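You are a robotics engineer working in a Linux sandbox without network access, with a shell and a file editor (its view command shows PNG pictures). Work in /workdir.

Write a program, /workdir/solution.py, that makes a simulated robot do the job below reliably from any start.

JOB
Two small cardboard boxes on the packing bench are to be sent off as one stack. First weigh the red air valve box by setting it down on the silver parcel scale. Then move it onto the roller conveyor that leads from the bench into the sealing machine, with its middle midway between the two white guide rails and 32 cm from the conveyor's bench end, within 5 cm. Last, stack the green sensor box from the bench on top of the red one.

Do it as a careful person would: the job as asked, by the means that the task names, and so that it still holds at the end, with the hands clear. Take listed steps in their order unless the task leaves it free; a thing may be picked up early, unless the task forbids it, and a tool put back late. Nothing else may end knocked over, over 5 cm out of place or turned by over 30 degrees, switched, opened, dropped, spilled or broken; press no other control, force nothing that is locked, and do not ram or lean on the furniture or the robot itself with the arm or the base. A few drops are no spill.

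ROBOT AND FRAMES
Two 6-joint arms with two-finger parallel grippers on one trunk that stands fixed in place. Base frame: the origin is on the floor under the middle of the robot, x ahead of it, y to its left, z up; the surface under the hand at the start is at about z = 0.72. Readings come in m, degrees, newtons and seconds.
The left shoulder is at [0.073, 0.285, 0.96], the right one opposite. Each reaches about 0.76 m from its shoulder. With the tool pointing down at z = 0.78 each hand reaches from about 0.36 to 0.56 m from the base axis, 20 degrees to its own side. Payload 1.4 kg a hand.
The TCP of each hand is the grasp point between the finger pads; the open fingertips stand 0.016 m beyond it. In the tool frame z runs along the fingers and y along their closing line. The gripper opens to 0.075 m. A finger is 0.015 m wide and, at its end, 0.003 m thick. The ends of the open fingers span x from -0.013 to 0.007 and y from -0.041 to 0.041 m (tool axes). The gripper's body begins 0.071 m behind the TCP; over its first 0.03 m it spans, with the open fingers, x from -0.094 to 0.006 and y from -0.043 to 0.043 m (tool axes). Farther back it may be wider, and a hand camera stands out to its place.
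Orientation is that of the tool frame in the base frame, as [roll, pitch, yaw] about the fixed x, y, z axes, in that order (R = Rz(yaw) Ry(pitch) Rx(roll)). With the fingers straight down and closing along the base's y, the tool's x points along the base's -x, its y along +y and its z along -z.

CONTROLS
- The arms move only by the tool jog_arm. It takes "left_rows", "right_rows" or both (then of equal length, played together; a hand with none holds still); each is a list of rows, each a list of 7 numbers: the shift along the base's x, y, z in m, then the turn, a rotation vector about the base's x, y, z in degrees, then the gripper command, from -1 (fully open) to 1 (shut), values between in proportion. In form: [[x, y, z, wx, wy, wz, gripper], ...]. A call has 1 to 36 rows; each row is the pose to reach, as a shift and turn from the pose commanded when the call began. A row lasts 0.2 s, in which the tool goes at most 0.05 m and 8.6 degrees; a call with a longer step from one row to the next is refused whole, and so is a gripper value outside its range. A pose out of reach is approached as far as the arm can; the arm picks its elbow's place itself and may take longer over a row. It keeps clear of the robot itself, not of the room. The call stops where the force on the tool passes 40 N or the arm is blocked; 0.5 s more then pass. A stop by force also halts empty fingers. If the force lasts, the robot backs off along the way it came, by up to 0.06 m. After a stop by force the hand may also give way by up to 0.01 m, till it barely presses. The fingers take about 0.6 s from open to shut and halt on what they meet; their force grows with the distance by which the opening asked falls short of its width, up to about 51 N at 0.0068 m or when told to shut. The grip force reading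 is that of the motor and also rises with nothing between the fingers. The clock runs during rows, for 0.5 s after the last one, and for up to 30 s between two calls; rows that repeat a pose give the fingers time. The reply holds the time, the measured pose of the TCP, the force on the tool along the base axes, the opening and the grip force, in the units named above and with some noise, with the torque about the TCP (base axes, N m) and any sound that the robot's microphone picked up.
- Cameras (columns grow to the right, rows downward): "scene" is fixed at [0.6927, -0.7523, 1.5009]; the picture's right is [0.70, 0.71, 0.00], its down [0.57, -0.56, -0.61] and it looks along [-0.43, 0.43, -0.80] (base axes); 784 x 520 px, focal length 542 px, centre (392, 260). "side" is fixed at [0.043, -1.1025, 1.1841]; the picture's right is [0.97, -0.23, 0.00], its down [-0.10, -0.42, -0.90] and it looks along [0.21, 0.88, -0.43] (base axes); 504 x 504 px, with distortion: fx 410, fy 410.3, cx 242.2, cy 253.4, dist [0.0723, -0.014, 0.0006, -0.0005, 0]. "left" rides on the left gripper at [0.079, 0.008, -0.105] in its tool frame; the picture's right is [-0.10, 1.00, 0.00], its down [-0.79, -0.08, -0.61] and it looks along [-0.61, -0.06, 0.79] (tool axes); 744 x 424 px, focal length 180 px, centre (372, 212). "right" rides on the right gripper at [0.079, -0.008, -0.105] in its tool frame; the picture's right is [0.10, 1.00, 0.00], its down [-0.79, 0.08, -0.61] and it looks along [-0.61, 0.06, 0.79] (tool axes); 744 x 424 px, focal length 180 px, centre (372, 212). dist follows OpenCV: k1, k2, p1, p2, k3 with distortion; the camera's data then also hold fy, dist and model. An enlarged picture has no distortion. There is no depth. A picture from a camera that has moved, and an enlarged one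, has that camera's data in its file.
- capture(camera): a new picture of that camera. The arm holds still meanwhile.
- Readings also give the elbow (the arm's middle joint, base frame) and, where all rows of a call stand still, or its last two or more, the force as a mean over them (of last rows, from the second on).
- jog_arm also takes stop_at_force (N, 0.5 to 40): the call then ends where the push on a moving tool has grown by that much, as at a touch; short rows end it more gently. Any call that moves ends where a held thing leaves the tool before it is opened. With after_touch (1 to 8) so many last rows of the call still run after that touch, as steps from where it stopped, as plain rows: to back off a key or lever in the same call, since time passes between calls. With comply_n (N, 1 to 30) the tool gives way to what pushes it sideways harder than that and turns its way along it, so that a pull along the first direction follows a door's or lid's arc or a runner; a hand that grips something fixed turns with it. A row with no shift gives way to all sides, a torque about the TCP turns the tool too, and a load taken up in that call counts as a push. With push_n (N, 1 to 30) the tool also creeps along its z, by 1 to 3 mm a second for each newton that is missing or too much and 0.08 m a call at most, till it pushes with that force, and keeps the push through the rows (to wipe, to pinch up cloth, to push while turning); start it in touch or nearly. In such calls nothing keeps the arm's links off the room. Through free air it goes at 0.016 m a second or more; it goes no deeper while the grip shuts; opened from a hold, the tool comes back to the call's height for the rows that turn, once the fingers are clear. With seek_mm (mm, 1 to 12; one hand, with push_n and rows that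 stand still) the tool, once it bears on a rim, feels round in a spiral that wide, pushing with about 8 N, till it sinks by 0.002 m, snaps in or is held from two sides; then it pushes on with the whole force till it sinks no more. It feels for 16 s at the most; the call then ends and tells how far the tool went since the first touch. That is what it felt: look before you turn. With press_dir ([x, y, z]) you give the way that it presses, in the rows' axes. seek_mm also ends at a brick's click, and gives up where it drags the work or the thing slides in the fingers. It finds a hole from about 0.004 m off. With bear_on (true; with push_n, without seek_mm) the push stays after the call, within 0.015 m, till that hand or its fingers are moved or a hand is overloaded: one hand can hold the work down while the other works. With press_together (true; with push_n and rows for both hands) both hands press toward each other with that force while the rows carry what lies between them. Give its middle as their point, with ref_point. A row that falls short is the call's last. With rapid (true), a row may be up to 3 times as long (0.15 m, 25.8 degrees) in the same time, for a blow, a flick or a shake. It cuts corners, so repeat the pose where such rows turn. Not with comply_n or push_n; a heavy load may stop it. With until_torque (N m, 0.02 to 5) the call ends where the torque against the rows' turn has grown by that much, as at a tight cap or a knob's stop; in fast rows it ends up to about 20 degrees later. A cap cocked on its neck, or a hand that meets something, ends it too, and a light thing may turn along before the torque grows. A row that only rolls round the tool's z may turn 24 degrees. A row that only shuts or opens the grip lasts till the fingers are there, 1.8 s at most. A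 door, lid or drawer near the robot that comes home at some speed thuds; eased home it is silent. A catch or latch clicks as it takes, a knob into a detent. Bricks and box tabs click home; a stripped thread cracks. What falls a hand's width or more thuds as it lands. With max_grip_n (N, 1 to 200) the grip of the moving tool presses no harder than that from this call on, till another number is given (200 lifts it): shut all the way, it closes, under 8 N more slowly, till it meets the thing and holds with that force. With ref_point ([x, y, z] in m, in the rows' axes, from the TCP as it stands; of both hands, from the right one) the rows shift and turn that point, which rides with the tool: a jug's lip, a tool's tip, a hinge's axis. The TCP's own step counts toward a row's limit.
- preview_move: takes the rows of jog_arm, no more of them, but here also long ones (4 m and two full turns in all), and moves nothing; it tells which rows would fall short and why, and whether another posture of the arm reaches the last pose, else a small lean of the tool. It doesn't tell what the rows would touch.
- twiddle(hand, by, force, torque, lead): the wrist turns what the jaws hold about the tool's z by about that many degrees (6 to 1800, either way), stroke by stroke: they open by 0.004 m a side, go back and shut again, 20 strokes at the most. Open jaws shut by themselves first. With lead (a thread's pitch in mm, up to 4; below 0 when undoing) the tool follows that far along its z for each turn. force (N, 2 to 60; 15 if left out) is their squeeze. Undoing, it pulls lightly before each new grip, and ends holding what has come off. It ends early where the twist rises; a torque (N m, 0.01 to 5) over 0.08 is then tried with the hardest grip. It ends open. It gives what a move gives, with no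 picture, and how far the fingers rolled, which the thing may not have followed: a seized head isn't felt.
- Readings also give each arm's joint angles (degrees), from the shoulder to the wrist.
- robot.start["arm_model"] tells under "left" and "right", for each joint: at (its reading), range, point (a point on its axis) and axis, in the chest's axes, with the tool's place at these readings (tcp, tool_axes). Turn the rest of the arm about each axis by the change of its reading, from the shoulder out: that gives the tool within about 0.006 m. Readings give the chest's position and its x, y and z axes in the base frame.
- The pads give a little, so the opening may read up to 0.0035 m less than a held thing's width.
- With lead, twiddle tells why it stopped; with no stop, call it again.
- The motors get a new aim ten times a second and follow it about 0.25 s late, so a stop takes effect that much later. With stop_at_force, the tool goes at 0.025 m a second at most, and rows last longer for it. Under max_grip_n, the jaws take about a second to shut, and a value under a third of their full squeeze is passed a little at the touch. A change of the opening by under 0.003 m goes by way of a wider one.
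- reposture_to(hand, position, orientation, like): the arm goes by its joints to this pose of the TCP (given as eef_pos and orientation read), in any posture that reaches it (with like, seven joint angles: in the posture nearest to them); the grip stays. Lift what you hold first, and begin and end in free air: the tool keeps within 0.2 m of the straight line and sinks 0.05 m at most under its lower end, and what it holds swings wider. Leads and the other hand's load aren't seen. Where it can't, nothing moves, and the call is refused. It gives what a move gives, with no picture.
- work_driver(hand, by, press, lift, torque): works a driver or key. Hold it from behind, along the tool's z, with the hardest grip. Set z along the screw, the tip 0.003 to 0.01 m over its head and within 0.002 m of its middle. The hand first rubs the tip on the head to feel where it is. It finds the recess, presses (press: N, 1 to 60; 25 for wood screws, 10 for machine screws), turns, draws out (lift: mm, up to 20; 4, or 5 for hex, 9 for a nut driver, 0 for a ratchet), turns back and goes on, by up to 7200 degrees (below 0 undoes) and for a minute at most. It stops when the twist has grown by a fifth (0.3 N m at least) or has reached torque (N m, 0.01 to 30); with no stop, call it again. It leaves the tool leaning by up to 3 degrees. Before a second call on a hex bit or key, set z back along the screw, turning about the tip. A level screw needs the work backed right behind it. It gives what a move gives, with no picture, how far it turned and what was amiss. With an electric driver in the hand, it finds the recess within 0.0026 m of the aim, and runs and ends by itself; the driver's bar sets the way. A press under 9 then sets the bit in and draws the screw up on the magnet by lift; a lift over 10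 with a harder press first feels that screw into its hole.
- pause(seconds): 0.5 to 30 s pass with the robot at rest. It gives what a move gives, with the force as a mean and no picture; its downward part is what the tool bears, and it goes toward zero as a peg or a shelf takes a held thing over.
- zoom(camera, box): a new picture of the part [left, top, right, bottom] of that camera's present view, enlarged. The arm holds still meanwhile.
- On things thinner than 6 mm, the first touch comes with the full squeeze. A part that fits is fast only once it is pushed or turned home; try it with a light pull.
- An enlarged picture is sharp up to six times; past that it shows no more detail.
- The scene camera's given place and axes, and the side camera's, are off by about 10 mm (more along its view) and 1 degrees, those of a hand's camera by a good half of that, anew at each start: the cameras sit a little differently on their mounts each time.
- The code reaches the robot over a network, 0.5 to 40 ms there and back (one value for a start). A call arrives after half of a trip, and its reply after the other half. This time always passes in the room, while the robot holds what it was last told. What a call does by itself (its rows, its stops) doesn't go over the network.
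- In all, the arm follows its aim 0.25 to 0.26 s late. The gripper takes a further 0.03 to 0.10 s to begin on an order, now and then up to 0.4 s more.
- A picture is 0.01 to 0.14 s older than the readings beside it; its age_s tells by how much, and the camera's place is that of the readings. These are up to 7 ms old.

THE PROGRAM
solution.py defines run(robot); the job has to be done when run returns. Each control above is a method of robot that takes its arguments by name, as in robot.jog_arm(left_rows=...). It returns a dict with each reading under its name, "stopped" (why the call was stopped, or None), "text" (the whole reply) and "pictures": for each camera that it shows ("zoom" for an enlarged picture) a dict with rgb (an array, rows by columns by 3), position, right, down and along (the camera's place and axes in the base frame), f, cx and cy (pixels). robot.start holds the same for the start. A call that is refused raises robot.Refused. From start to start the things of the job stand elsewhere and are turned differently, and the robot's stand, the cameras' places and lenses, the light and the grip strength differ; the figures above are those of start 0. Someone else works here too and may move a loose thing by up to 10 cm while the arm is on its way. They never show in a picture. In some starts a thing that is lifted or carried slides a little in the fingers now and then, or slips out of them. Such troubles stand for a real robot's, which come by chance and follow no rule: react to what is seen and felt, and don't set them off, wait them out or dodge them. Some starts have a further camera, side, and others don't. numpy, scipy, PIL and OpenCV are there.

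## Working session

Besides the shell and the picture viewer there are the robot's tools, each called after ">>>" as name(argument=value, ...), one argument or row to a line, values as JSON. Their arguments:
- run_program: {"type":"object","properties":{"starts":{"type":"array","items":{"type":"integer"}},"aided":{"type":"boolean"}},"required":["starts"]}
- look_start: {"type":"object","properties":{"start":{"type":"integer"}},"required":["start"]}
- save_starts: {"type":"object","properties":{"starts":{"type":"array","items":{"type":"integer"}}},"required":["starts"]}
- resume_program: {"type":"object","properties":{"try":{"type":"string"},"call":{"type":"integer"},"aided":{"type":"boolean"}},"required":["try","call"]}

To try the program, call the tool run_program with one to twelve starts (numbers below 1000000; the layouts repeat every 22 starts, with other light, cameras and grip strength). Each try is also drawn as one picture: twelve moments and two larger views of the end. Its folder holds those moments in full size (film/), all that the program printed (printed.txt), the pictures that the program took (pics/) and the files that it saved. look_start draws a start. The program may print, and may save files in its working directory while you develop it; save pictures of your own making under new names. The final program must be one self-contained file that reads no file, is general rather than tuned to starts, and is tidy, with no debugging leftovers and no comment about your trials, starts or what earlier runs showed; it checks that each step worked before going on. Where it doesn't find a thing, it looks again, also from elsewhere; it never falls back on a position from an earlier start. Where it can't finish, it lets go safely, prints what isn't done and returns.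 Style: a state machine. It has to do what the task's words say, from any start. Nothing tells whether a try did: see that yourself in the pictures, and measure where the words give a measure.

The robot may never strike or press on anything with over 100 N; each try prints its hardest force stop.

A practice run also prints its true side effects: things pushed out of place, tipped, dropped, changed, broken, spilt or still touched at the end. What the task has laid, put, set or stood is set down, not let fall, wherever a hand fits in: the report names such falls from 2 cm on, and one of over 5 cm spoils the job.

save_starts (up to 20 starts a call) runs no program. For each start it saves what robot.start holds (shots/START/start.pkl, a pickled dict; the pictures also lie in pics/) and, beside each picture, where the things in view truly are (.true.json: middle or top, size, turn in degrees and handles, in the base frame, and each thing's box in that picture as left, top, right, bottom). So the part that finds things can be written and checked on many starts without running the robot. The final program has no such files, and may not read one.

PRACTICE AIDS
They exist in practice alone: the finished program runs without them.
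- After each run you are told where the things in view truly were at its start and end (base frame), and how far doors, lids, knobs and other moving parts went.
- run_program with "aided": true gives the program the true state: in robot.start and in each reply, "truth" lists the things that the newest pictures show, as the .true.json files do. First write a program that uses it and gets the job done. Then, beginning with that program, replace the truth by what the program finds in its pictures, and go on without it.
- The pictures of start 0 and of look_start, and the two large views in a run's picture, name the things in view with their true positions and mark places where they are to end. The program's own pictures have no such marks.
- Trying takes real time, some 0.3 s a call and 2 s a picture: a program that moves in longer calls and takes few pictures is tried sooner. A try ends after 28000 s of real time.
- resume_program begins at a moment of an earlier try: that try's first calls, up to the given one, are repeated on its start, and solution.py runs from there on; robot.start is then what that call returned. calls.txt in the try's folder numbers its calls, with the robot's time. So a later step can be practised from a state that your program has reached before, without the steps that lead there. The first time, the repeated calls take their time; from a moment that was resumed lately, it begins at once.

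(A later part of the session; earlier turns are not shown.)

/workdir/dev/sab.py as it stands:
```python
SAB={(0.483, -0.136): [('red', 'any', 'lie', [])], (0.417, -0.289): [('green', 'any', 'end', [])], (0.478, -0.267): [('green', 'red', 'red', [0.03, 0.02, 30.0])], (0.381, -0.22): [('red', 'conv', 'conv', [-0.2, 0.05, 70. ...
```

```bash
cd /workdir && ls && ls src dev && wc -l src/* && cat dev/build.sh && cat dev/mksab.py && cat dev/brief.sh
```

```text
dev
pics
runs
shots
solution.py
src
src_v1
src_v2
src_v3
src_v3pre
src_v4
src_v5
src_v6
start0
dev:
after.sh
brief.sh
build.sh
calib.py
cand.pkl
cand2.pkl
cdata.py
common.py
cv.py
debug.py
ed.py
exp_drag.py
final_035.py
finger.py
finger2.py
fitcases.pkl
fitref.pkl
fitres.pkl
goals.pkl
hv.py
kin.py
lib.py
mean_left.npy
mean_right.npy
mirror_new.pkl
mirror_old.pkl
mksab.py
p_conv.py
probe.py
redoff.pkl
s1.png
s2.png
sab.py
sheet.png
sheet.py
sum.sh
t_1079.py
t_1091.py
t_1112.py
t_box.py
t_box2.py
t_box3.py
t_box4.py
t_c1.py
t_c2.py
t_c3.py
t_c4.py
t_c5.py
t_c6.py
t_c7.py
t_conv.py
t_d1.py
t_drag.py
t_f0.py
t_f1.py
t_f2.py
t_f3.py
t_fall.py
t_far.py
t_fing.py
t_g1.py
t_g2.py
t_graze.py
t_hand.py
t_lean.py
t_low.py
t_m2.py
t_m3.py
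t_mirror.py
t_off.py
t_p4.py
t_park.py
t_plan.py
t_q.py
t_rail.py
t_rel.py
t_right.py
t_s1.py
t_s2.py
t_s3.py
t_scale.py
t_w1.py
t_x.py
tab.py
views.png
views.py
vv.py
x_conv.py

src:
a_geometry.py
b_view.py
c_box.py
d_scale.py
e_conveyor.py
f_fingers.py
g_linkage.py
h_arm.py
i_planning.py
j_world.py
k_job.py
  124 src/a_geometry.py
  189 src/b_view.py
  207 src/c_box.py
   81 src/d_scale.py
  125 src/e_conveyor.py
   47 src/f_fingers.py
   80 src/g_linkage.py
  163 src/h_arm.py
  219 src/i_planning.py
  173 src/j_world.py
  587 src/k_job.py
 1995 total
cd /workdir; cat src/[a-y]_*.py > dev/lib.py
if [ "$1" = final ]; then cp dev/lib.py solution.py; elif [ "$1" = debug ]; then cat dev/lib.py dev/debug.py dev/sab.py > solution.py; fi
# usage: python dev/mksab.py layout:box:dest:how[:arg] ...   (writes dev/sab.py: test drops for the debug build)
import sys; sys.path.insert(0,'dev')
from common import truth
T={}
for a in sys.argv[1:]:
    s,box,dest,how,*arg=a.split(':'); c=truth(int(s))['red']['centre']
    T.setdefault((round(c[0],3),round(c[1],3)),[]).append((box,dest,how,[float(x) for x in arg]))
open('dev/sab.py','w').write(f'SAB={T!r}\n')
# brief view of a run's log
grep -v "^    #.* look\|^choose\|^carry\|^set_down ->\|^check_placing\|^grasp ->\|^align ->" runs/$1/debug.txt | awk '!/^    #.* jog/ || /stopped|reach/' | sed 's/ tl0//; s/  */ /g' | cut -c1-${2:-150}
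```

```bash
cd /workdir && cat src/h_arm*
```

```text
class Blocked(Exception):
    """A move ended before its last pose."""


class Arm:
    """One arm with its gripper and its camera.

    The hand hangs a little off its readings.  Its tilt and its sag are learnt from things at rest
    in its pictures, and the poses that this class takes and gives are corrected for them.
    """

    def __init__(self, robot, hand, parking_heading):
        self.robot, self.hand, start = robot, hand, robot.start
        waist, shoulder = start["arm_model"][hand]["point"][:2]
        self.linkage = Linkage(np.add(start["chest position"], [waist[0], waist[1], shoulder[2]]))
        self.parking = self.stretched(parking_heading, 0.22, 0.99)
        self.read(start)
        self.first_joints, self.grip = list(start[hand + "_joint angles"]), -1.0
        self.tilt, self.sag = np.zeros(3), 0.0
        self.mount = self.reading.inverse() @ View(start["pictures"][hand]).camera
        self.fingers = Sighting(HOME, 0.0)
        self.missed = []        # poses that the hand has failed to get to
        self.pressed = 0.0      # how far the last lowering was aimed beyond where it ended

    def read(self, reply):
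        angles = Rotation.from_euler("xyz", reply[self.hand + "_orientation"], degrees=True)
        self.reading = Pose(reply[self.hand + "_eef_pos"], angles.as_matrix())
        self.opening = reply[self.hand + "_opening"]
        self.upward_force = reply[self.hand + "_wrist_force"][2]
        return reply["stopped"]

    def stretched(self, direction, length, z, pitch=0):
        """The pose with the hand that far from the shoulder, its fingers pitched outward."""
        place = self.linkage.base * [1, 1, 0] + turn(Z * direction) @ [length, 0, z]
        return Pose(place, turn(Z * direction) @ turn(-Y * pitch) @ DOWN)

    def facing(self, place):
        return turn(np.multiply.outer(heading(place - self.linkage.base), Z))

    @property
    def pose(self):
        return self.as_true(self.reading)

    @property
    def is_parked(self):
        return self.pose.is_near(self.parking, 0.03, 15)

    def as_true(self, pose):
        return Pose(pose.p - self.sag * Z, turn(self.facing(pose.p) @ self.tilt) @ pose.R)

    def as_read(self, pose):
        return Pose(pose.p + self.sag * Z, turn(-self.facing(pose.p) @ self.tilt) @ pose.R)

    def spare(self, pose):
        return self.linkage.spare(self.as_read(pose))

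    def within_reach(self, pose, spare=0.006):
        return self.as_true(self.linkage.within_reach(self.as_read(pose), spare))

    def way_cost(self, poses):
        """A small cost that grows with the turn of the joints on the way to each pose."""
        turns = self.linkage.solve(poses)[0] - self.linkage.solve(self.reading)[0]
        return np.minimum(np.abs(turns).max(axis=-1), 100) / 300

    def sweep(self, start, end):
        path = self.linkage.sweep(self.as_read(start), self.as_read(end))
        return [self.as_true(pose) for pose in path]

    def learn(self, seen, view, height=None):
        """Learns from a thing that should lie level, at a height; returns its pose set right."""
        correction, pivot = levelling(seen), self.pose.p
        tilt = self.tilt + self.facing(pivot).T @ rotvec(correction)
        if np.linalg.norm(tilt) > MOST_TILT:    # the thing itself leans
            return seen
        self.tilt, seen = tilt, seen.turned(correction, pivot)
        excess = 0.0 if height is None else seen.p[2] - height
        excess *= abs(self.sag + excess) < MOST_SAG
        self.sag += excess
        view.camera = view.camera.turned(correction, pivot).shifted(-excess * Z)
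        return seen.shifted(-excess * Z)

    def look(self):
        view = View(self.robot.capture(camera=self.hand)["pictures"][self.hand])
        self.reading = view.camera @ self.mount.inverse()
        if self.fingers.quality < 0.95 and self.opening > FULLY_OPEN - 0.002:
            view.camera = self.mount
            self.fingers = best_of([self.fingers, fit_fingers(view, self.opening)])
        view.camera = self.pose @ self.fingers.pose.inverse() @ self.mount
        view.doubt = 0.01, 4
        hide_hand(view, self.pose, self.opening)
        return view

    def jog(self, poses, **options):
        here = self.reading
        rows = [[*map(float, pose.p - here.p), *map(float, rotvec(pose.R @ here.R.T)), self.grip]
                for pose in poses]
        return self.read(self.robot.jog_arm(**{self.hand + "_rows": rows}, **options))

    def follow(self, path, step=0.03, within=0.015, touch=np.inf):
        """Moves through poses by a step for each row, and makes up for the lag of the soft joints.

        It does not press on once the upward force has grown by touch.
        """
        free = self.upward_force
        poses = spaced([self.reading] + [self.as_read(pose) for pose in path], step, 200 * step)
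        batches = [poses[i:i + 26] for i in range(0, len(poses), 26)]
        for count, batch in enumerate(batches + [poses[-1:]] * 3):
            if count >= len(batches) and self.reading.is_near(poses[-1], within, 1 + 250 * within):
                return
            stopped = self.jog(spaced([self.reading, batch[0]], 0.045, 8) + batch[1:])
            if stopped:
                raise Blocked(stopped)
            is_far = not self.reading.is_near(batch[-1], 0.03 if self.upward_force > 10 else 0.07, 15)
            if is_far or self.upward_force > free + touch:
                break
        if not self.reading.is_near(poses[-1], within + 0.012, 8):
            self.missed.append(path[-1])
            raise Blocked("the arm fell short")

    def lower(self, pose):
        """Creeps down to a pose, until it is reached or the hand bears on something."""
        free, self.pressed = self.upward_force, 0.0
        for _ in range(4):
            poses = spaced([self.reading, self.as_read(pose)], 0.004, 1)[:36]
            stopped = self.jog(poses, stop_at_force=GUARD_FORCE)
            self.pressed = 0.0 if stopped else self.pressed + self.reading.p[2] - poses[-1].p[2]
            left = self.pose.p[2] - pose.p[2]       # the joints' friction alone may stop a call
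            if left < (0.01 if stopped else 0.005) or self.upward_force > free + TOUCH_FORCE:
                return

    def release(self):
        """Opens the lowered hand, after easing off so that it does not spring down."""
        if self.pressed > 0.004:
            self.jog([self.reading.shifted(min(self.pressed - 0.002, 0.04) * Z)] * 2)
        self.set_grip(-1)

    def unwind(self):
        """Goes to the parking pose by the joints, out of a posture that straight moves cannot leave."""
        angles = Rotation.from_matrix(self.parking.R).as_euler("xyz", degrees=True)
        self.read(self.robot.reposture_to(hand=self.hand, position=self.parking.p.tolist(),
                                          orientation=angles.tolist(), like=self.first_joints))

    def set_grip(self, grip, **options):
        self.grip = float(grip)
        self.jog([self.reading] * 3, **options)

    def wait(self, seconds):
        self.read(self.robot.pause(seconds=seconds))


def spaced(path, length, angle):
    """Evenly spaced poses along a path, at most that length and that angle apart."""
    legs = [(b.p - a.p, rotvec(b.R @ a.R.T)) for a, b in zip(path, path[1:])]
    ends = np.cumsum([0] + [max(np.linalg.norm(shift) / length, np.linalg.norm(spin) / angle, 1e-6)
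                            for shift, spin in legs])
    poses = []
    for at in np.linspace(0, ends[-1], int(np.ceil(ends[-1])) + 1)[1:]:
        i = min(np.searchsorted(ends, at), len(legs)) - 1
        share = (at - ends[i]) / (ends[i + 1] - ends[i])
        poses.append(Pose(path[i].p + share * legs[i][0], turn(share * legs[i][1]) @ path[i].R))
    return poses
```

```bash
cd /workdir && cat src/k_job*
```

```text
# ------------------------------------------------------------------------------- state machine

WORK_AREA, WORK_RADIUS = np.array([0.35, -0.15, BENCH_Z]), 0.62
SURE, LIKELY = 0.7, 0.45        # qualities of a sighting
HOVER, CLOSE = 0.095, 0.045     # heights of the hand above a grasp
CARRY = 0.042                   # height of a held box above its place
AWKWARD = 3.0                   # the cost of a grasp above which sliding the box is thought of
MAX_STEPS, MAX_DRAGS = 200, 12


def name_of(thing):
    return getattr(thing, "name", thing)


class Job:
    """Each state is a method that does one step, checks it, and returns the next state."""

    def __init__(self, robot):
        self.robot, self.world = robot, World()
        self.arms = [Arm(robot, "right", 0), Arm(robot, "left", 30)]
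        self.box = self.destination = None
        self.hold = None        # the planned pose of the tool in the box's frame
        self.held = None        # while the box is in the hand, its pose in the tool's frame
        self.drag = None        # the planned way to slide the box
        self.dragged_from = []  # the places from which that has been begun
        self.lost = None        # a thing that has gone missing, and its last pose
        self.last_stop = HOME   # where the hand was when a move last failed
        self.conveyor_checked = False
        self.second_looks = 0   # taken from beside the place for the box in the hand
        self.visits = Counter()

    def run(self):
        state = self.search
        for _ in range(MAX_STEPS):
            self.visits[state.__name__] += 1
            try:
                state = state()
            except (Blocked, self.robot.Refused, ValueError, cv2.error) as trouble:
                print(f"{state.__name__}: {trouble}")
                state = self.recover
            if state is None:
                return
        self.give_up()

    # States

    def search(self):
        """Looks for whatever is missing, from more and more places."""
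        world = self.world
        best = {thing: NOT_SEEN for thing, pose in world.poses.items() if pose is None}
        for camera, view in self.viewpoints():
            for thing in [thing for thing in best if world.poses[thing] is None]:
                bench = best["scale"].pose if "scale" in best else world.poses["scale"]
                best[thing] = best_of([best[thing], self.find(thing, camera, view, bench)])
                if best[thing].quality > (LIKELY if thing == "conveyor" else SURE):
                    world.poses[thing] = world.settled(thing, best[thing].pose)
            if all(pose is not None for pose in world.poses.values()):
                break
        for thing, sighting in best.items():
            if sighting.quality < LIKELY:
                print(f"The {name_of(thing)} is nowhere to be seen.")
                return self.give_up
            world.poses[thing] = world.settled(thing, sighting.pose)
        if self.held is not None:
            return self.carry
        return self.choose if self.conveyor_checked else self.check_conveyor

    def look_again(self):
        """Looks for a thing that has just gone missing around its last place."""
        thing, last = self.lost
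        view = self.survey(last.p)
        sighting = self.find_near(thing, view, last.p, 0.25)
        if sighting.quality < SURE:
            return self.search
        self.note(thing, sighting.pose, view)
        return self.choose if self.held is None else self.carry

    def check_conveyor(self):
        """Measures the conveyor with a hand camera, until two views agree on where it begins."""
        world, rough, best = self.world, self.world.poses["conveyor"], NOT_SEEN
        ends = [rough.p]
        for along, length in ((-0.15, 0.2), (-0.05, 0.1), (-0.25, 0.28)):
            spot = rough.apply(along * X)
            arm = self.use(min(self.arms, key=lambda arm: flat_distance(arm.linkage.base, spot)))
            away = flat_distance(arm.linkage.base, spot) - length
            self.travel(arm.stretched(heading(spot - arm.linkage.base), np.clip(away, 0.24, 0.4), 0.96))
            view = arm.look()
            sighting = refine_conveyor(view, rough)
            if sighting.quality > 0.55:
                pose = arm.learn(sighting.pose, view)
                pose = pose.turned(turn(Z * np.clip(wrap(rough.yaw - pose.yaw), -4, 4)), arm.reading.p)
                pose = Pose.level(*pose.p[:2], ROLLER_Z, pose.yaw)
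                is_alone = np.abs(pose.inverse().apply(ends)[:, 0]).min() > ROLLER_PITCH / 2
                best = best_of([best, Sighting(pose, sighting.quality - 0.3 * is_alone)])
                ends.append(pose.p)
            if best.quality > SURE:
                break
        if best is not NOT_SEEN:
            world.poses["conveyor"] = best.pose
            shift = (best.pose.p - rough.p) * [1, 1, 0]
            if not self.conveyor_checked and np.linalg.norm(shift) < 0.045:
                for thing in (RED, GREEN, "scale"):     # they were found by the same fixed camera
                    world.poses[thing] = world.poses[thing].shifted(shift)
        elif self.visits["check_conveyor"] == 1:
            world.poses["conveyor"] = None
            return self.search
        self.conveyor_checked = True
        return self.choose

    def choose(self):
        """Decides which box is to go where next."""
        world = self.world
        for box in (RED, GREEN):
            world.note_clear_place(box)
        if not world.weighed:
            self.box, self.destination = RED, "scale"
        elif world.red_on_goal() and world.green_on_red():
            return self.finish
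        elif world.red_on_goal() and world.delivered is None:
            return self.check_delivery
        elif world.red_on_goal():
            self.box, self.destination = GREEN, RED
        elif flat_distance(world.poses[GREEN].p, world.goal) < 0.1:
            self.box, self.destination = GREEN, "bench"
        else:
            self.box, self.destination, world.delivered = RED, "conveyor", None
        return self.approach

    def approach(self):
        """Brings a hand above the box, until the box is seen where the plan expects it."""
        world, box = self.world, self.box
        expected, obstacles = world.poses[box], world.obstacles(box)
        targets = world.targets(self.arms, box, self.destination)
        pick = plan_pick(self.arms, box, expected, targets, obstacles)
        if pick.cost > AWKWARD and len(self.dragged_from) < MAX_DRAGS:
            shifts, costs = world.shifts(self.arms, box, targets)
            self.drag = plan_drag(self.arms, box, expected, shifts, costs, obstacles)
            in_vain = sum(flat_distance(place, expected.p) < 0.025 for place in self.dragged_from)
            if self.drag.cost + 1.5 * in_vain < pick.cost:
                return self.after_look(self.survey(expected.p), self.draw_nearer)
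        if not np.isfinite(pick.cost):
            return self.after_look(self.survey(expected.p), self.give_up)
        self.hold, arm = pick.hold, self.use(pick.arm)
        self.travel(arm.within_reach(raised(expected @ self.hold, HOVER)))
        return self.after_look(arm.look(), self.align)

    def draw_nearer(self):
        """Hooks a box that cannot be gripped where it lies, and slides it to a better place."""
        world, box, arm = self.world, self.box, self.use(self.drag.arm)
        hook, stroke = self.drag.hook, self.drag.shift / np.ceil(np.linalg.norm(self.drag.shift) / 0.04)
        self.dragged_from.append(world.poses[box].p)
        arm.set_grip(1, max_grip_n=GRIP_FORCE)
        self.travel(arm.within_reach(hook.shifted(world.poses[box].p + 0.055 * Z)))
        for above in (0.04, 0.02):
            tool = hook.shifted(world.poses[box].p + above * Z)
            arm.follow([arm.within_reach(tool, 0.001)], 0.01, 0.004)
            if not self.is_in_place(box, arm.look()):
                break
        else:
            start = world.poses[box].p
            arm.lower(arm.within_reach(hook.shifted(start - 0.008 * Z), 0.001))
            for _ in range(6):
                arm.follow([arm.pose.shifted(stroke)], 0.007, 0.03)
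                world.poses[box] = world.poses[box].shifted(stroke * 0.8)
                follows = self.is_in_place(box, arm.look())
                if not follows or np.linalg.norm(start + self.drag.shift - world.poses[box].p) < 0.025:
                    break
        arm.follow([arm.within_reach(arm.pose.shifted(0.07 * Z))], 0.015)
        arm.set_grip(-1)
        return self.after_look(self.survey(world.poses[box].p), self.choose)

    def align(self):
        """Brings the open fingers just above the box, until it lies midway between them."""
        arm = self.arm
        for _ in range(3):
            for height in (HOVER, 0.08, 0.065, 0.055, CLOSE):   # one way, so the joints lag alike
                arm.follow([self.over_box(height)], 0.01, 0.02)
                if height < 0.07 and not self.is_in_place(self.box, arm.look()):
                    return self.back_off
            if abs((arm.pose.inverse() @ self.world.poses[self.box] @ self.hold).p[1]) < 0.0035:
                break
        return self.grasp

    def back_off(self):
        """Takes the open hand away from a box that is not where it was expected."""
        self.withdraw()
        return self.after_look(self.arm.look(), self.choose)

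    def grasp(self):
        """Lowers the open fingers around the box, shuts them, and lifts it."""
        world, box, arm = self.world, self.box, self.arm
        arm.follow([self.over_box(0.0)], 0.006, 0.0025, TOUCH_FORCE)
        if not self.is_in_place(box, arm.look()):
            return self.back_off
        arm.set_grip(1, max_grip_n=GRIP_FORCE)
        if not self.is_gripping():
            raise Blocked(f"the fingers missed the {box.name}")
        self.held = arm.pose.inverse() @ world.poses[box]
        self.held.p[1], self.second_looks = 0, 0
        self.withdraw()
        self.sight_held(arm.look())
        return self.carry if self.is_held_well() else self.regrip

    def regrip(self):
        """Puts a box that has slid in the fingers back down, for a new grip."""
        self.put_down()
        return self.after_look(self.arm.look(), self.choose)

    def carry(self):
        """Takes the box toward its place, and looks at that place from beside it."""
        world, arm = self.world, self.arm
        target, support = self.pick_target()
        if target is None:
            return self.regrip
        if support not in ("scale", RED):
            return self.set_down
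        for higher in (0, 0.025):
            self.travel(self.lookout(target.shifted(higher * Z)))
            view = arm.look()
            self.sight_held(view)
            if not self.sight(support, view):
                return self.lose(support)
            if support == "scale" or world.red_on_goal():
                return self.set_down
        self.destination = "bench"      # the red box has to be set right first
        return self.set_down

    def set_down(self):
        """Lowers the box onto its place and lets go."""
        world, box, arm = self.world, self.box, self.arm
        for attempt in range(3):
            target, support = self.pick_target()
            if target is None:
                return self.regrip
            above = arm.within_reach((target @ self.held.inverse()).shifted(CARRY * Z))
            if attempt and arm.pose.is_near(above, 0.02, 10):
                break
            self.travel(above)
            view = arm.look()
            self.sight_held(view)
            if not self.confirm(support, view) and self.second_looks < 2:
                self.second_looks += 1
                return self.carry
        tool = target @ self.held.inverse()
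        arm.follow([arm.within_reach(tool.shifted(0.014 * Z), 0.001)], 0.012, 0.003)
        beyond, within = (0.005, 0.018) if target.lean < 5 else (0.028, 0.03)   # to tip, it must touch
        arm.lower(tool.shifted(-beyond * Z))
        if not arm.pose.is_near(tool, within, 8):
            raise Blocked(f"the {box.name} did not come down on its place")
        self.let_go()
        return self.check_placing

    def check_placing(self):
        """Sees where the box has come to rest; on the scale it is left time to be weighed."""
        world, box, arm = self.world, self.box, self.arm
        arm.wait(2.0 if self.destination == "scale" else 0.5)
        view = arm.look()
        if not self.sight(box, view):
            return self.lose(box)
        if self.destination == "scale" and world.red_on_scale():
            print("The red box is weighed.")
            world.weighed = True
        return self.choose

    def check_delivery(self):
        """Measures the red box's place again, in a fixed camera's picture of it and the conveyor."""
        world, place = self.world, self.world.poses[RED].p
        is_settled = self.visits["check_delivery"] > 3      # then the hand's camera has the last word
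        if not is_settled:
            self.park(self.arm)
        world.delivered = place - RED.half[2] * Z
        for _, view in () if is_settled else self.fixed_views():
            red = self.find_near(RED, view, place, 0.06)
            conveyor = refine_conveyor(view, world.poses["conveyor"])
            if red.quality < LIKELY or conveyor.quality < 0.6:
                continue
            if flat_distance(red.pose.p, conveyor.pose.apply(GOAL)) < 0.035:
                break
            seen = conveyor.pose.shifted(place - red.pose.p)
            world.poses["conveyor"], world.delivered = world.settled("conveyor", seen), None
            return self.check_conveyor
        return self.choose

    def recover(self):
        """After a stopped move: finds out whether the box is still in the hand, and backs off."""
        if self.visits["recover"] > 12:
            return self.give_up
        self.arm.wait(1.0)
        if self.held is not None and not self.is_gripping():
            print(f"The {self.box.name} has left the hand.")
            self.world.poses[self.box], self.held = self.arm.pose @ self.held, None
            self.arm.set_grip(-1)
            return self.lose(self.box)
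        if self.held is None:
            self.arm.set_grip(-1)
        is_stuck = self.arm.pose.is_near(self.last_stop, 0.01, 3)
        self.last_stop = self.arm.pose
        if is_stuck and self.held is None:
            self.arm.unwind()
        elif self.arm.pose.p[2] < BENCH_Z + HOVER:
            self.withdraw()
        if any(pose is None for pose in self.world.poses.values()):
            return self.search
        return self.choose if self.held is None else self.carry

    def finish(self):
        """Makes sure that the stack stands as it should, and takes the hands away."""
        world, is_first = self.world, self.visits["finish"] == 1
        view = self.arm.look() if is_first else self.survey(world.poses[GREEN].p)
        if not self.sight(GREEN, view):
            return self.lose(GREEN)
        red_shows = self.sight(RED, view)   # where it does not, the green box's height tells of it
        stands = world.red_on_goal() and world.green_on_red(0.02)
        if is_first and not (red_shows and stands):
            return self.finish
        if not stands:
            return self.choose
        self.park(self.arm)
        print("Done: the red box is weighed and lies on the conveyor, with the green box on top.")
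        return None

    def give_up(self):
        """Sets down what the hand holds, takes the hand away and tells what is not done."""
        world, arm = self.world, self.arm
        try:
            if self.held is not None:
                self.put_down()
            arm.set_grip(-1)
            self.park(arm)
        except (Blocked, self.robot.Refused) as trouble:
            print(f"give_up: {trouble}")
        print("Not done:", "; ".join(world.steps_left()) or "the last check")
        return None

    def after_look(self, view, state):
        """That state, if a view shows the box where it is expected; else the state that sees to it."""
        expected = self.world.poses[self.box]
        if not self.sight(self.box, view):
            return self.lose(self.box)
        return state if self.world.poses[self.box].is_near(expected, 0.02, 12) else self.choose

    def lose(self, thing):
        self.lost, self.world.poses[thing] = (thing, self.world.poses[thing]), None
        return self.look_again

    # Looking

    def fixed_views(self):
        for camera in ("scene", "side"):
            if camera in self.robot.start["pictures"]:
                yield camera, View(self.robot.capture(camera=camera)["pictures"][camera])

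    def viewpoints(self):
        """Views from the fixed cameras, again with the arms out of their way, then from the hands."""
        for again in (False, True):
            yield from self.fixed_views()
            yield self.arm.hand, self.hand_view()
            if not again and self.held is None:
                for arm in self.arms:
                    self.park(arm)
        for arm in self.arms if self.held is None else [self.arm]:
            for direction in (0, -45, -85, 35) if arm.hand == "right" else (0, -40, 35):
                self.use(arm)
                self.travel(arm.stretched(direction if direction > -80 else -75, 0.3, 0.96))
                yield arm.hand, self.hand_view()

    def survey(self, place):
        """A hand's view of a place from above and from the shoulder's side."""
        if self.held is None:
            self.use(min(self.arms, key=lambda arm: flat_distance(arm.linkage.base, place)
                         + 0.08 * arm.is_parked))
        arm, away = self.arm, place - self.arm.linkage.base
        length = np.hypot(*away[:2]) - 0.06
        self.travel(arm.within_reach(arm.stretched(heading(away), max(length, 0.22), 0.89,
                                                   np.interp(length, (0.4, 0.6), (0, 35)))))
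        return self.hand_view()

    def hand_view(self):
        view = self.arm.look()
        if self.held is not None:
            view.hide((self.arm.pose @ self.held).apply(self.box.corners))
        return view

    def find(self, thing, camera, view, bench):
        """The best sighting of a thing anywhere in a view, checked enlarged if it is doubtful."""
        if thing == "conveyor":
            return find_conveyor(view, WORK_AREA - 0.1 * Y, 0.55, bench.p) if bench else NOT_SEEN
        sighting = self.find_near(thing, view, WORK_AREA, WORK_RADIUS)
        if 0.2 < sighting.quality <= SURE:
            middle = view.project(sighting.pose.p)
            half = (0.17 if thing == "scale" else 0.11) * view.f / view.depth(sighting.pose.p)
            box = np.clip([middle - half, middle + half], 0, view.size).astype(int).ravel().tolist()
            zoom = View(self.robot.zoom(camera=camera, box=box)["pictures"]["zoom"], like=view)
            sighting = self.find_near(thing, zoom, sighting.pose.p, 0.05)
        return sighting

    def find_near(self, thing, view, near, within):
        if thing == "scale":
            return find_scale(view, near, within)
        floor = self.world.floor(thing, near) if within < 0.3 else BENCH_Z
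        finder = self.finder(thing, view, floor)
        best = finder.propped(finder.search(floor, near, within))
        for rests, sunk in ((FALLEN, 0), (WEDGED, 0.015)):
            if best.quality <= SURE and (rests is FALLEN or self.conveyor_checked):
                other = finder.propped(finder.search(floor - sunk, near, within, rests))
                best = other if other.quality > best.quality + 0.15 else best
        return best

    def finder(self, box, view, floor):
        """A finder for a box on a floor; a green box that lies on the red one is hidden from it."""
        green = self.world.poses[GREEN]
        if box is RED and self.held is None and green and green.p[2] > ROLLER_Z + RED.size[2]:
            view.hide(green.apply(GREEN.corners))
        return BoxFinder(box, view, on_mirror=floor == SCALE_Z)

    def sight(self, thing, view):
        """Finds a thing again in a hand's view, at or near its last place; tells whether it did."""
        last = self.world.poses[thing]
        if thing == "scale":
            sighting = refine_scale(view, last)
        else:
            finder = self.finder(thing, view, self.world.floor(thing, last.p))
            sighting = finder.propped(finder.refine(last))
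            if sighting.quality < SURE and finder.overlap(last) > 0.88:     # it has not moved
                return True
        if sighting.quality < SURE:
            other = self.find_near(thing, view, last.p, 0.16)
            if thing != "scale" and other.pose is not None:     # its plain end looks alike all round
                unturned = finder.refine(Pose(other.pose.p, last.R))
                other = unturned if unturned.quality > other.quality - 0.03 else other
            to_beat = sighting.quality + 0.05 if sighting.quality > LIKELY else LIKELY
            if other.quality > to_beat and (other.quality > 0.6 or other.pose.is_near(last, 0.04, 30)):
                sighting = other
        if sighting.quality > LIKELY:
            self.note(thing, sighting.pose, view)
        return sighting.quality > LIKELY

    def is_in_place(self, box, view):
        expected = self.world.poses[box]
        return self.sight(box, view) and self.world.poses[box].is_near(expected, 0.02, 15)

    def note(self, thing, pose, view):
        """Keeps the pose in which a hand's view shows a thing at rest."""
        if thing == "scale":
            self.world.poses[thing] = self.world.settled(thing, self.arm.learn(pose, view))
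        else:
            self.world.poses[thing] = self.arm.learn(pose, view, self.world.settled(thing, pose).p[2])

    def sight_held(self, view):
        """Finds the box between the fingers, and hides it from what else is sought in the view."""
        if not self.is_gripping():
            raise Blocked("the hand is empty")
        tool = self.arm.pose
        sighting = BoxFinder(self.box, view).in_hand(tool, tool @ self.held)
        if sighting.quality > 0.35:
            self.held = tool.inverse() @ sighting.pose
        view.hide((tool @ self.held).apply(self.box.corners))

    def confirm(self, support, view):
        """Refines the pose of a support from above it; tells whether it is still there."""
        if support == "bench":
            return True
        poses, last = self.world.poses, self.world.poses[support]
        if support == "conveyor":
            sighting = refine_conveyor(view, last, roughly=False)
            shift = last.inverse().apply(sighting.pose.apply(GOAL)) - GOAL
            if sighting.quality > 0.3:      # a long shift comes from the wrong roller or rail edge
                poses[support] = last.shifted(last.R @ (shift * (np.abs(shift) < [0.02, 0.025, 0])))
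            return True
        sighting = refine_scale(view, last) if support == "scale" else BoxFinder(RED, view).refine(last)
        shift = (sighting.pose.p - last.p) * [1, 1, 0]
        if sighting.quality < 0.35 or np.linalg.norm(shift) > 0.022:
            return False
        if support is RED:
            poses[support] = self.arm.learn(sighting.pose, view, last.p[2])
        else:
            poses[support] = last.shifted(shift)
        return True

    def is_gripping(self):
        if self.held is None:
            return 0.035 < self.arm.opening < 0.068
        return abs(self.arm.opening - self.box.size[np.abs(self.held.R[1]).argmax()]) < 0.007

    def is_held_well(self):
        """Whether the pads still lie on the box's sides."""
        pads = self.held.inverse().apply(0.004 * Z)
        return np.all(np.abs(pads) < self.box.half)

    # Moving

    def use(self, arm):
        """Makes an arm the working one, with the other out of its way."""
        for other in self.arms:
            if other is not arm:
                self.park(other)
        self.arm = arm
        return arm

    def park(self, arm):
        if not arm.is_parked:
            self.travel(arm.parking, arm)

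    def load(self):
        """Points of the hand and of what it holds, in the tool's frame."""
        if self.held is None:
            return HAND if self.arm.grip < 0 else SHUT_HAND
        return np.vstack([HAND, self.held.apply(outline(self.box))])

    def travel(self, end, arm=None):
        """Swings the hand to a pose, over the known things; a box is carried low, in case it slips."""
        arm = arm or self.arm
        start, obstacles = arm.pose, self.world.obstacles(self.box if self.held else None)
        lowest, margin = (min, 0.025) if self.held else (max, 0.015)
        for lift in np.arange(0, 0.15, 0.01):
            height = lowest(start.p[2], end.p[2]) + lift
            first, last = (arm.within_reach(pose.shifted((height - pose.p[2]) * Z))
                           for pose in (start, end))
            path = arm.sweep(first, last)
            sagging = Pose.stack([first, *path]).shifted(-margin * Z)
            if (clearance(sagging, self.load(), obstacles).min() > 0.015
                    and sagging.apply(self.load())[..., 2].min() > BENCH_Z):
                break
        arm.follow([first, *path, end], 0.03 if self.held else 0.04)

    def over_box(self, height):
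        """The tool's pose on its way down to the planned grasp."""
        return self.arm.within_reach(raised(self.world.poses[self.box] @ self.hold, height), 0.001)

    def withdraw(self):
        """Lifts the hand clear of the box, or the box clear of what it lay on."""
        arm, tool = self.arm, self.arm.pose
        if self.held is None:
            path = [raised(tool, CLOSE), raised(tool, HOVER)]
        else:
            path = [tool.shifted(CARRY * Z)]
        arm.follow([arm.within_reach(pose, 0.001) for pose in path], 0.015)

    def put_down(self):
        """Lowers the box onto what is under it, level if the hand can hold it so, and lets go."""
        world, box, arm = self.world, self.box, self.arm
        pose = arm.pose @ self.held
        level = world.settled(box, pose) @ self.held.inverse()
        if np.isfinite(effort(arm, Pose.stack([level]), world.obstacles(box))[0]):
            arm.follow([Pose(arm.pose.p, level.R)], 0.015)
            pose = arm.pose @ self.held
        drop = pose.apply(box.corners)[:, 2].min() - world.floor(box, pose.p)
        arm.lower(arm.pose.shifted(-(drop + 0.005) * Z))
        self.let_go()

    def let_go(self):
        self.world.poses[self.box] = self.world.settled(self.box, self.arm.pose @ self.held)
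        self.held = None
        self.arm.release()
        self.withdraw()

    def pick_target(self):
        """The best place for the box as it is held now, and what that place is on."""
        world, box, arm = self.world, self.box, self.arm
        targets = world.targets(self.arms, box, self.destination).both_ways()
        hold = self.held.inverse()
        costs = placing_costs(arm, Pose.stack([hold]), targets, world.obstacles(box))[:, 0]
        tools = targets.poses @ hold
        costs += arm.way_cost(tools) + np.minimum(np.linalg.norm(tools.p - arm.pose.p, axis=1), 0.1)
        if not np.isfinite(costs).any():
            return None, None
        target = targets.poses[costs.argmin()]
        return target, "bench" if world.floor(box, target.p) == BENCH_Z else self.destination

    def lookout(self, target):
        """A pose from which the place for the held box shows beside that box."""
        arm, tool = self.arm, target @ self.held.inverse()
        aside = 0.15 if self.destination == "scale" else 0.11
        options = [arm.within_reach(tool.shifted(CARRY * Z + side * aside * target.R[:, 1]))
                   for side in (-1, 1)]

        def cost(pose):
            room = clearance(pose, self.load(), self.world.obstacles(self.box))
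            way = flat_distance(pose.p, arm.reading.p) + flat_distance(pose.p, arm.linkage.base) / 2
            return way + (room < 0.02 or arm.spare(pose) < 0)

        return min(options, key=cost)


def run(robot):
    Job(robot).run()
```

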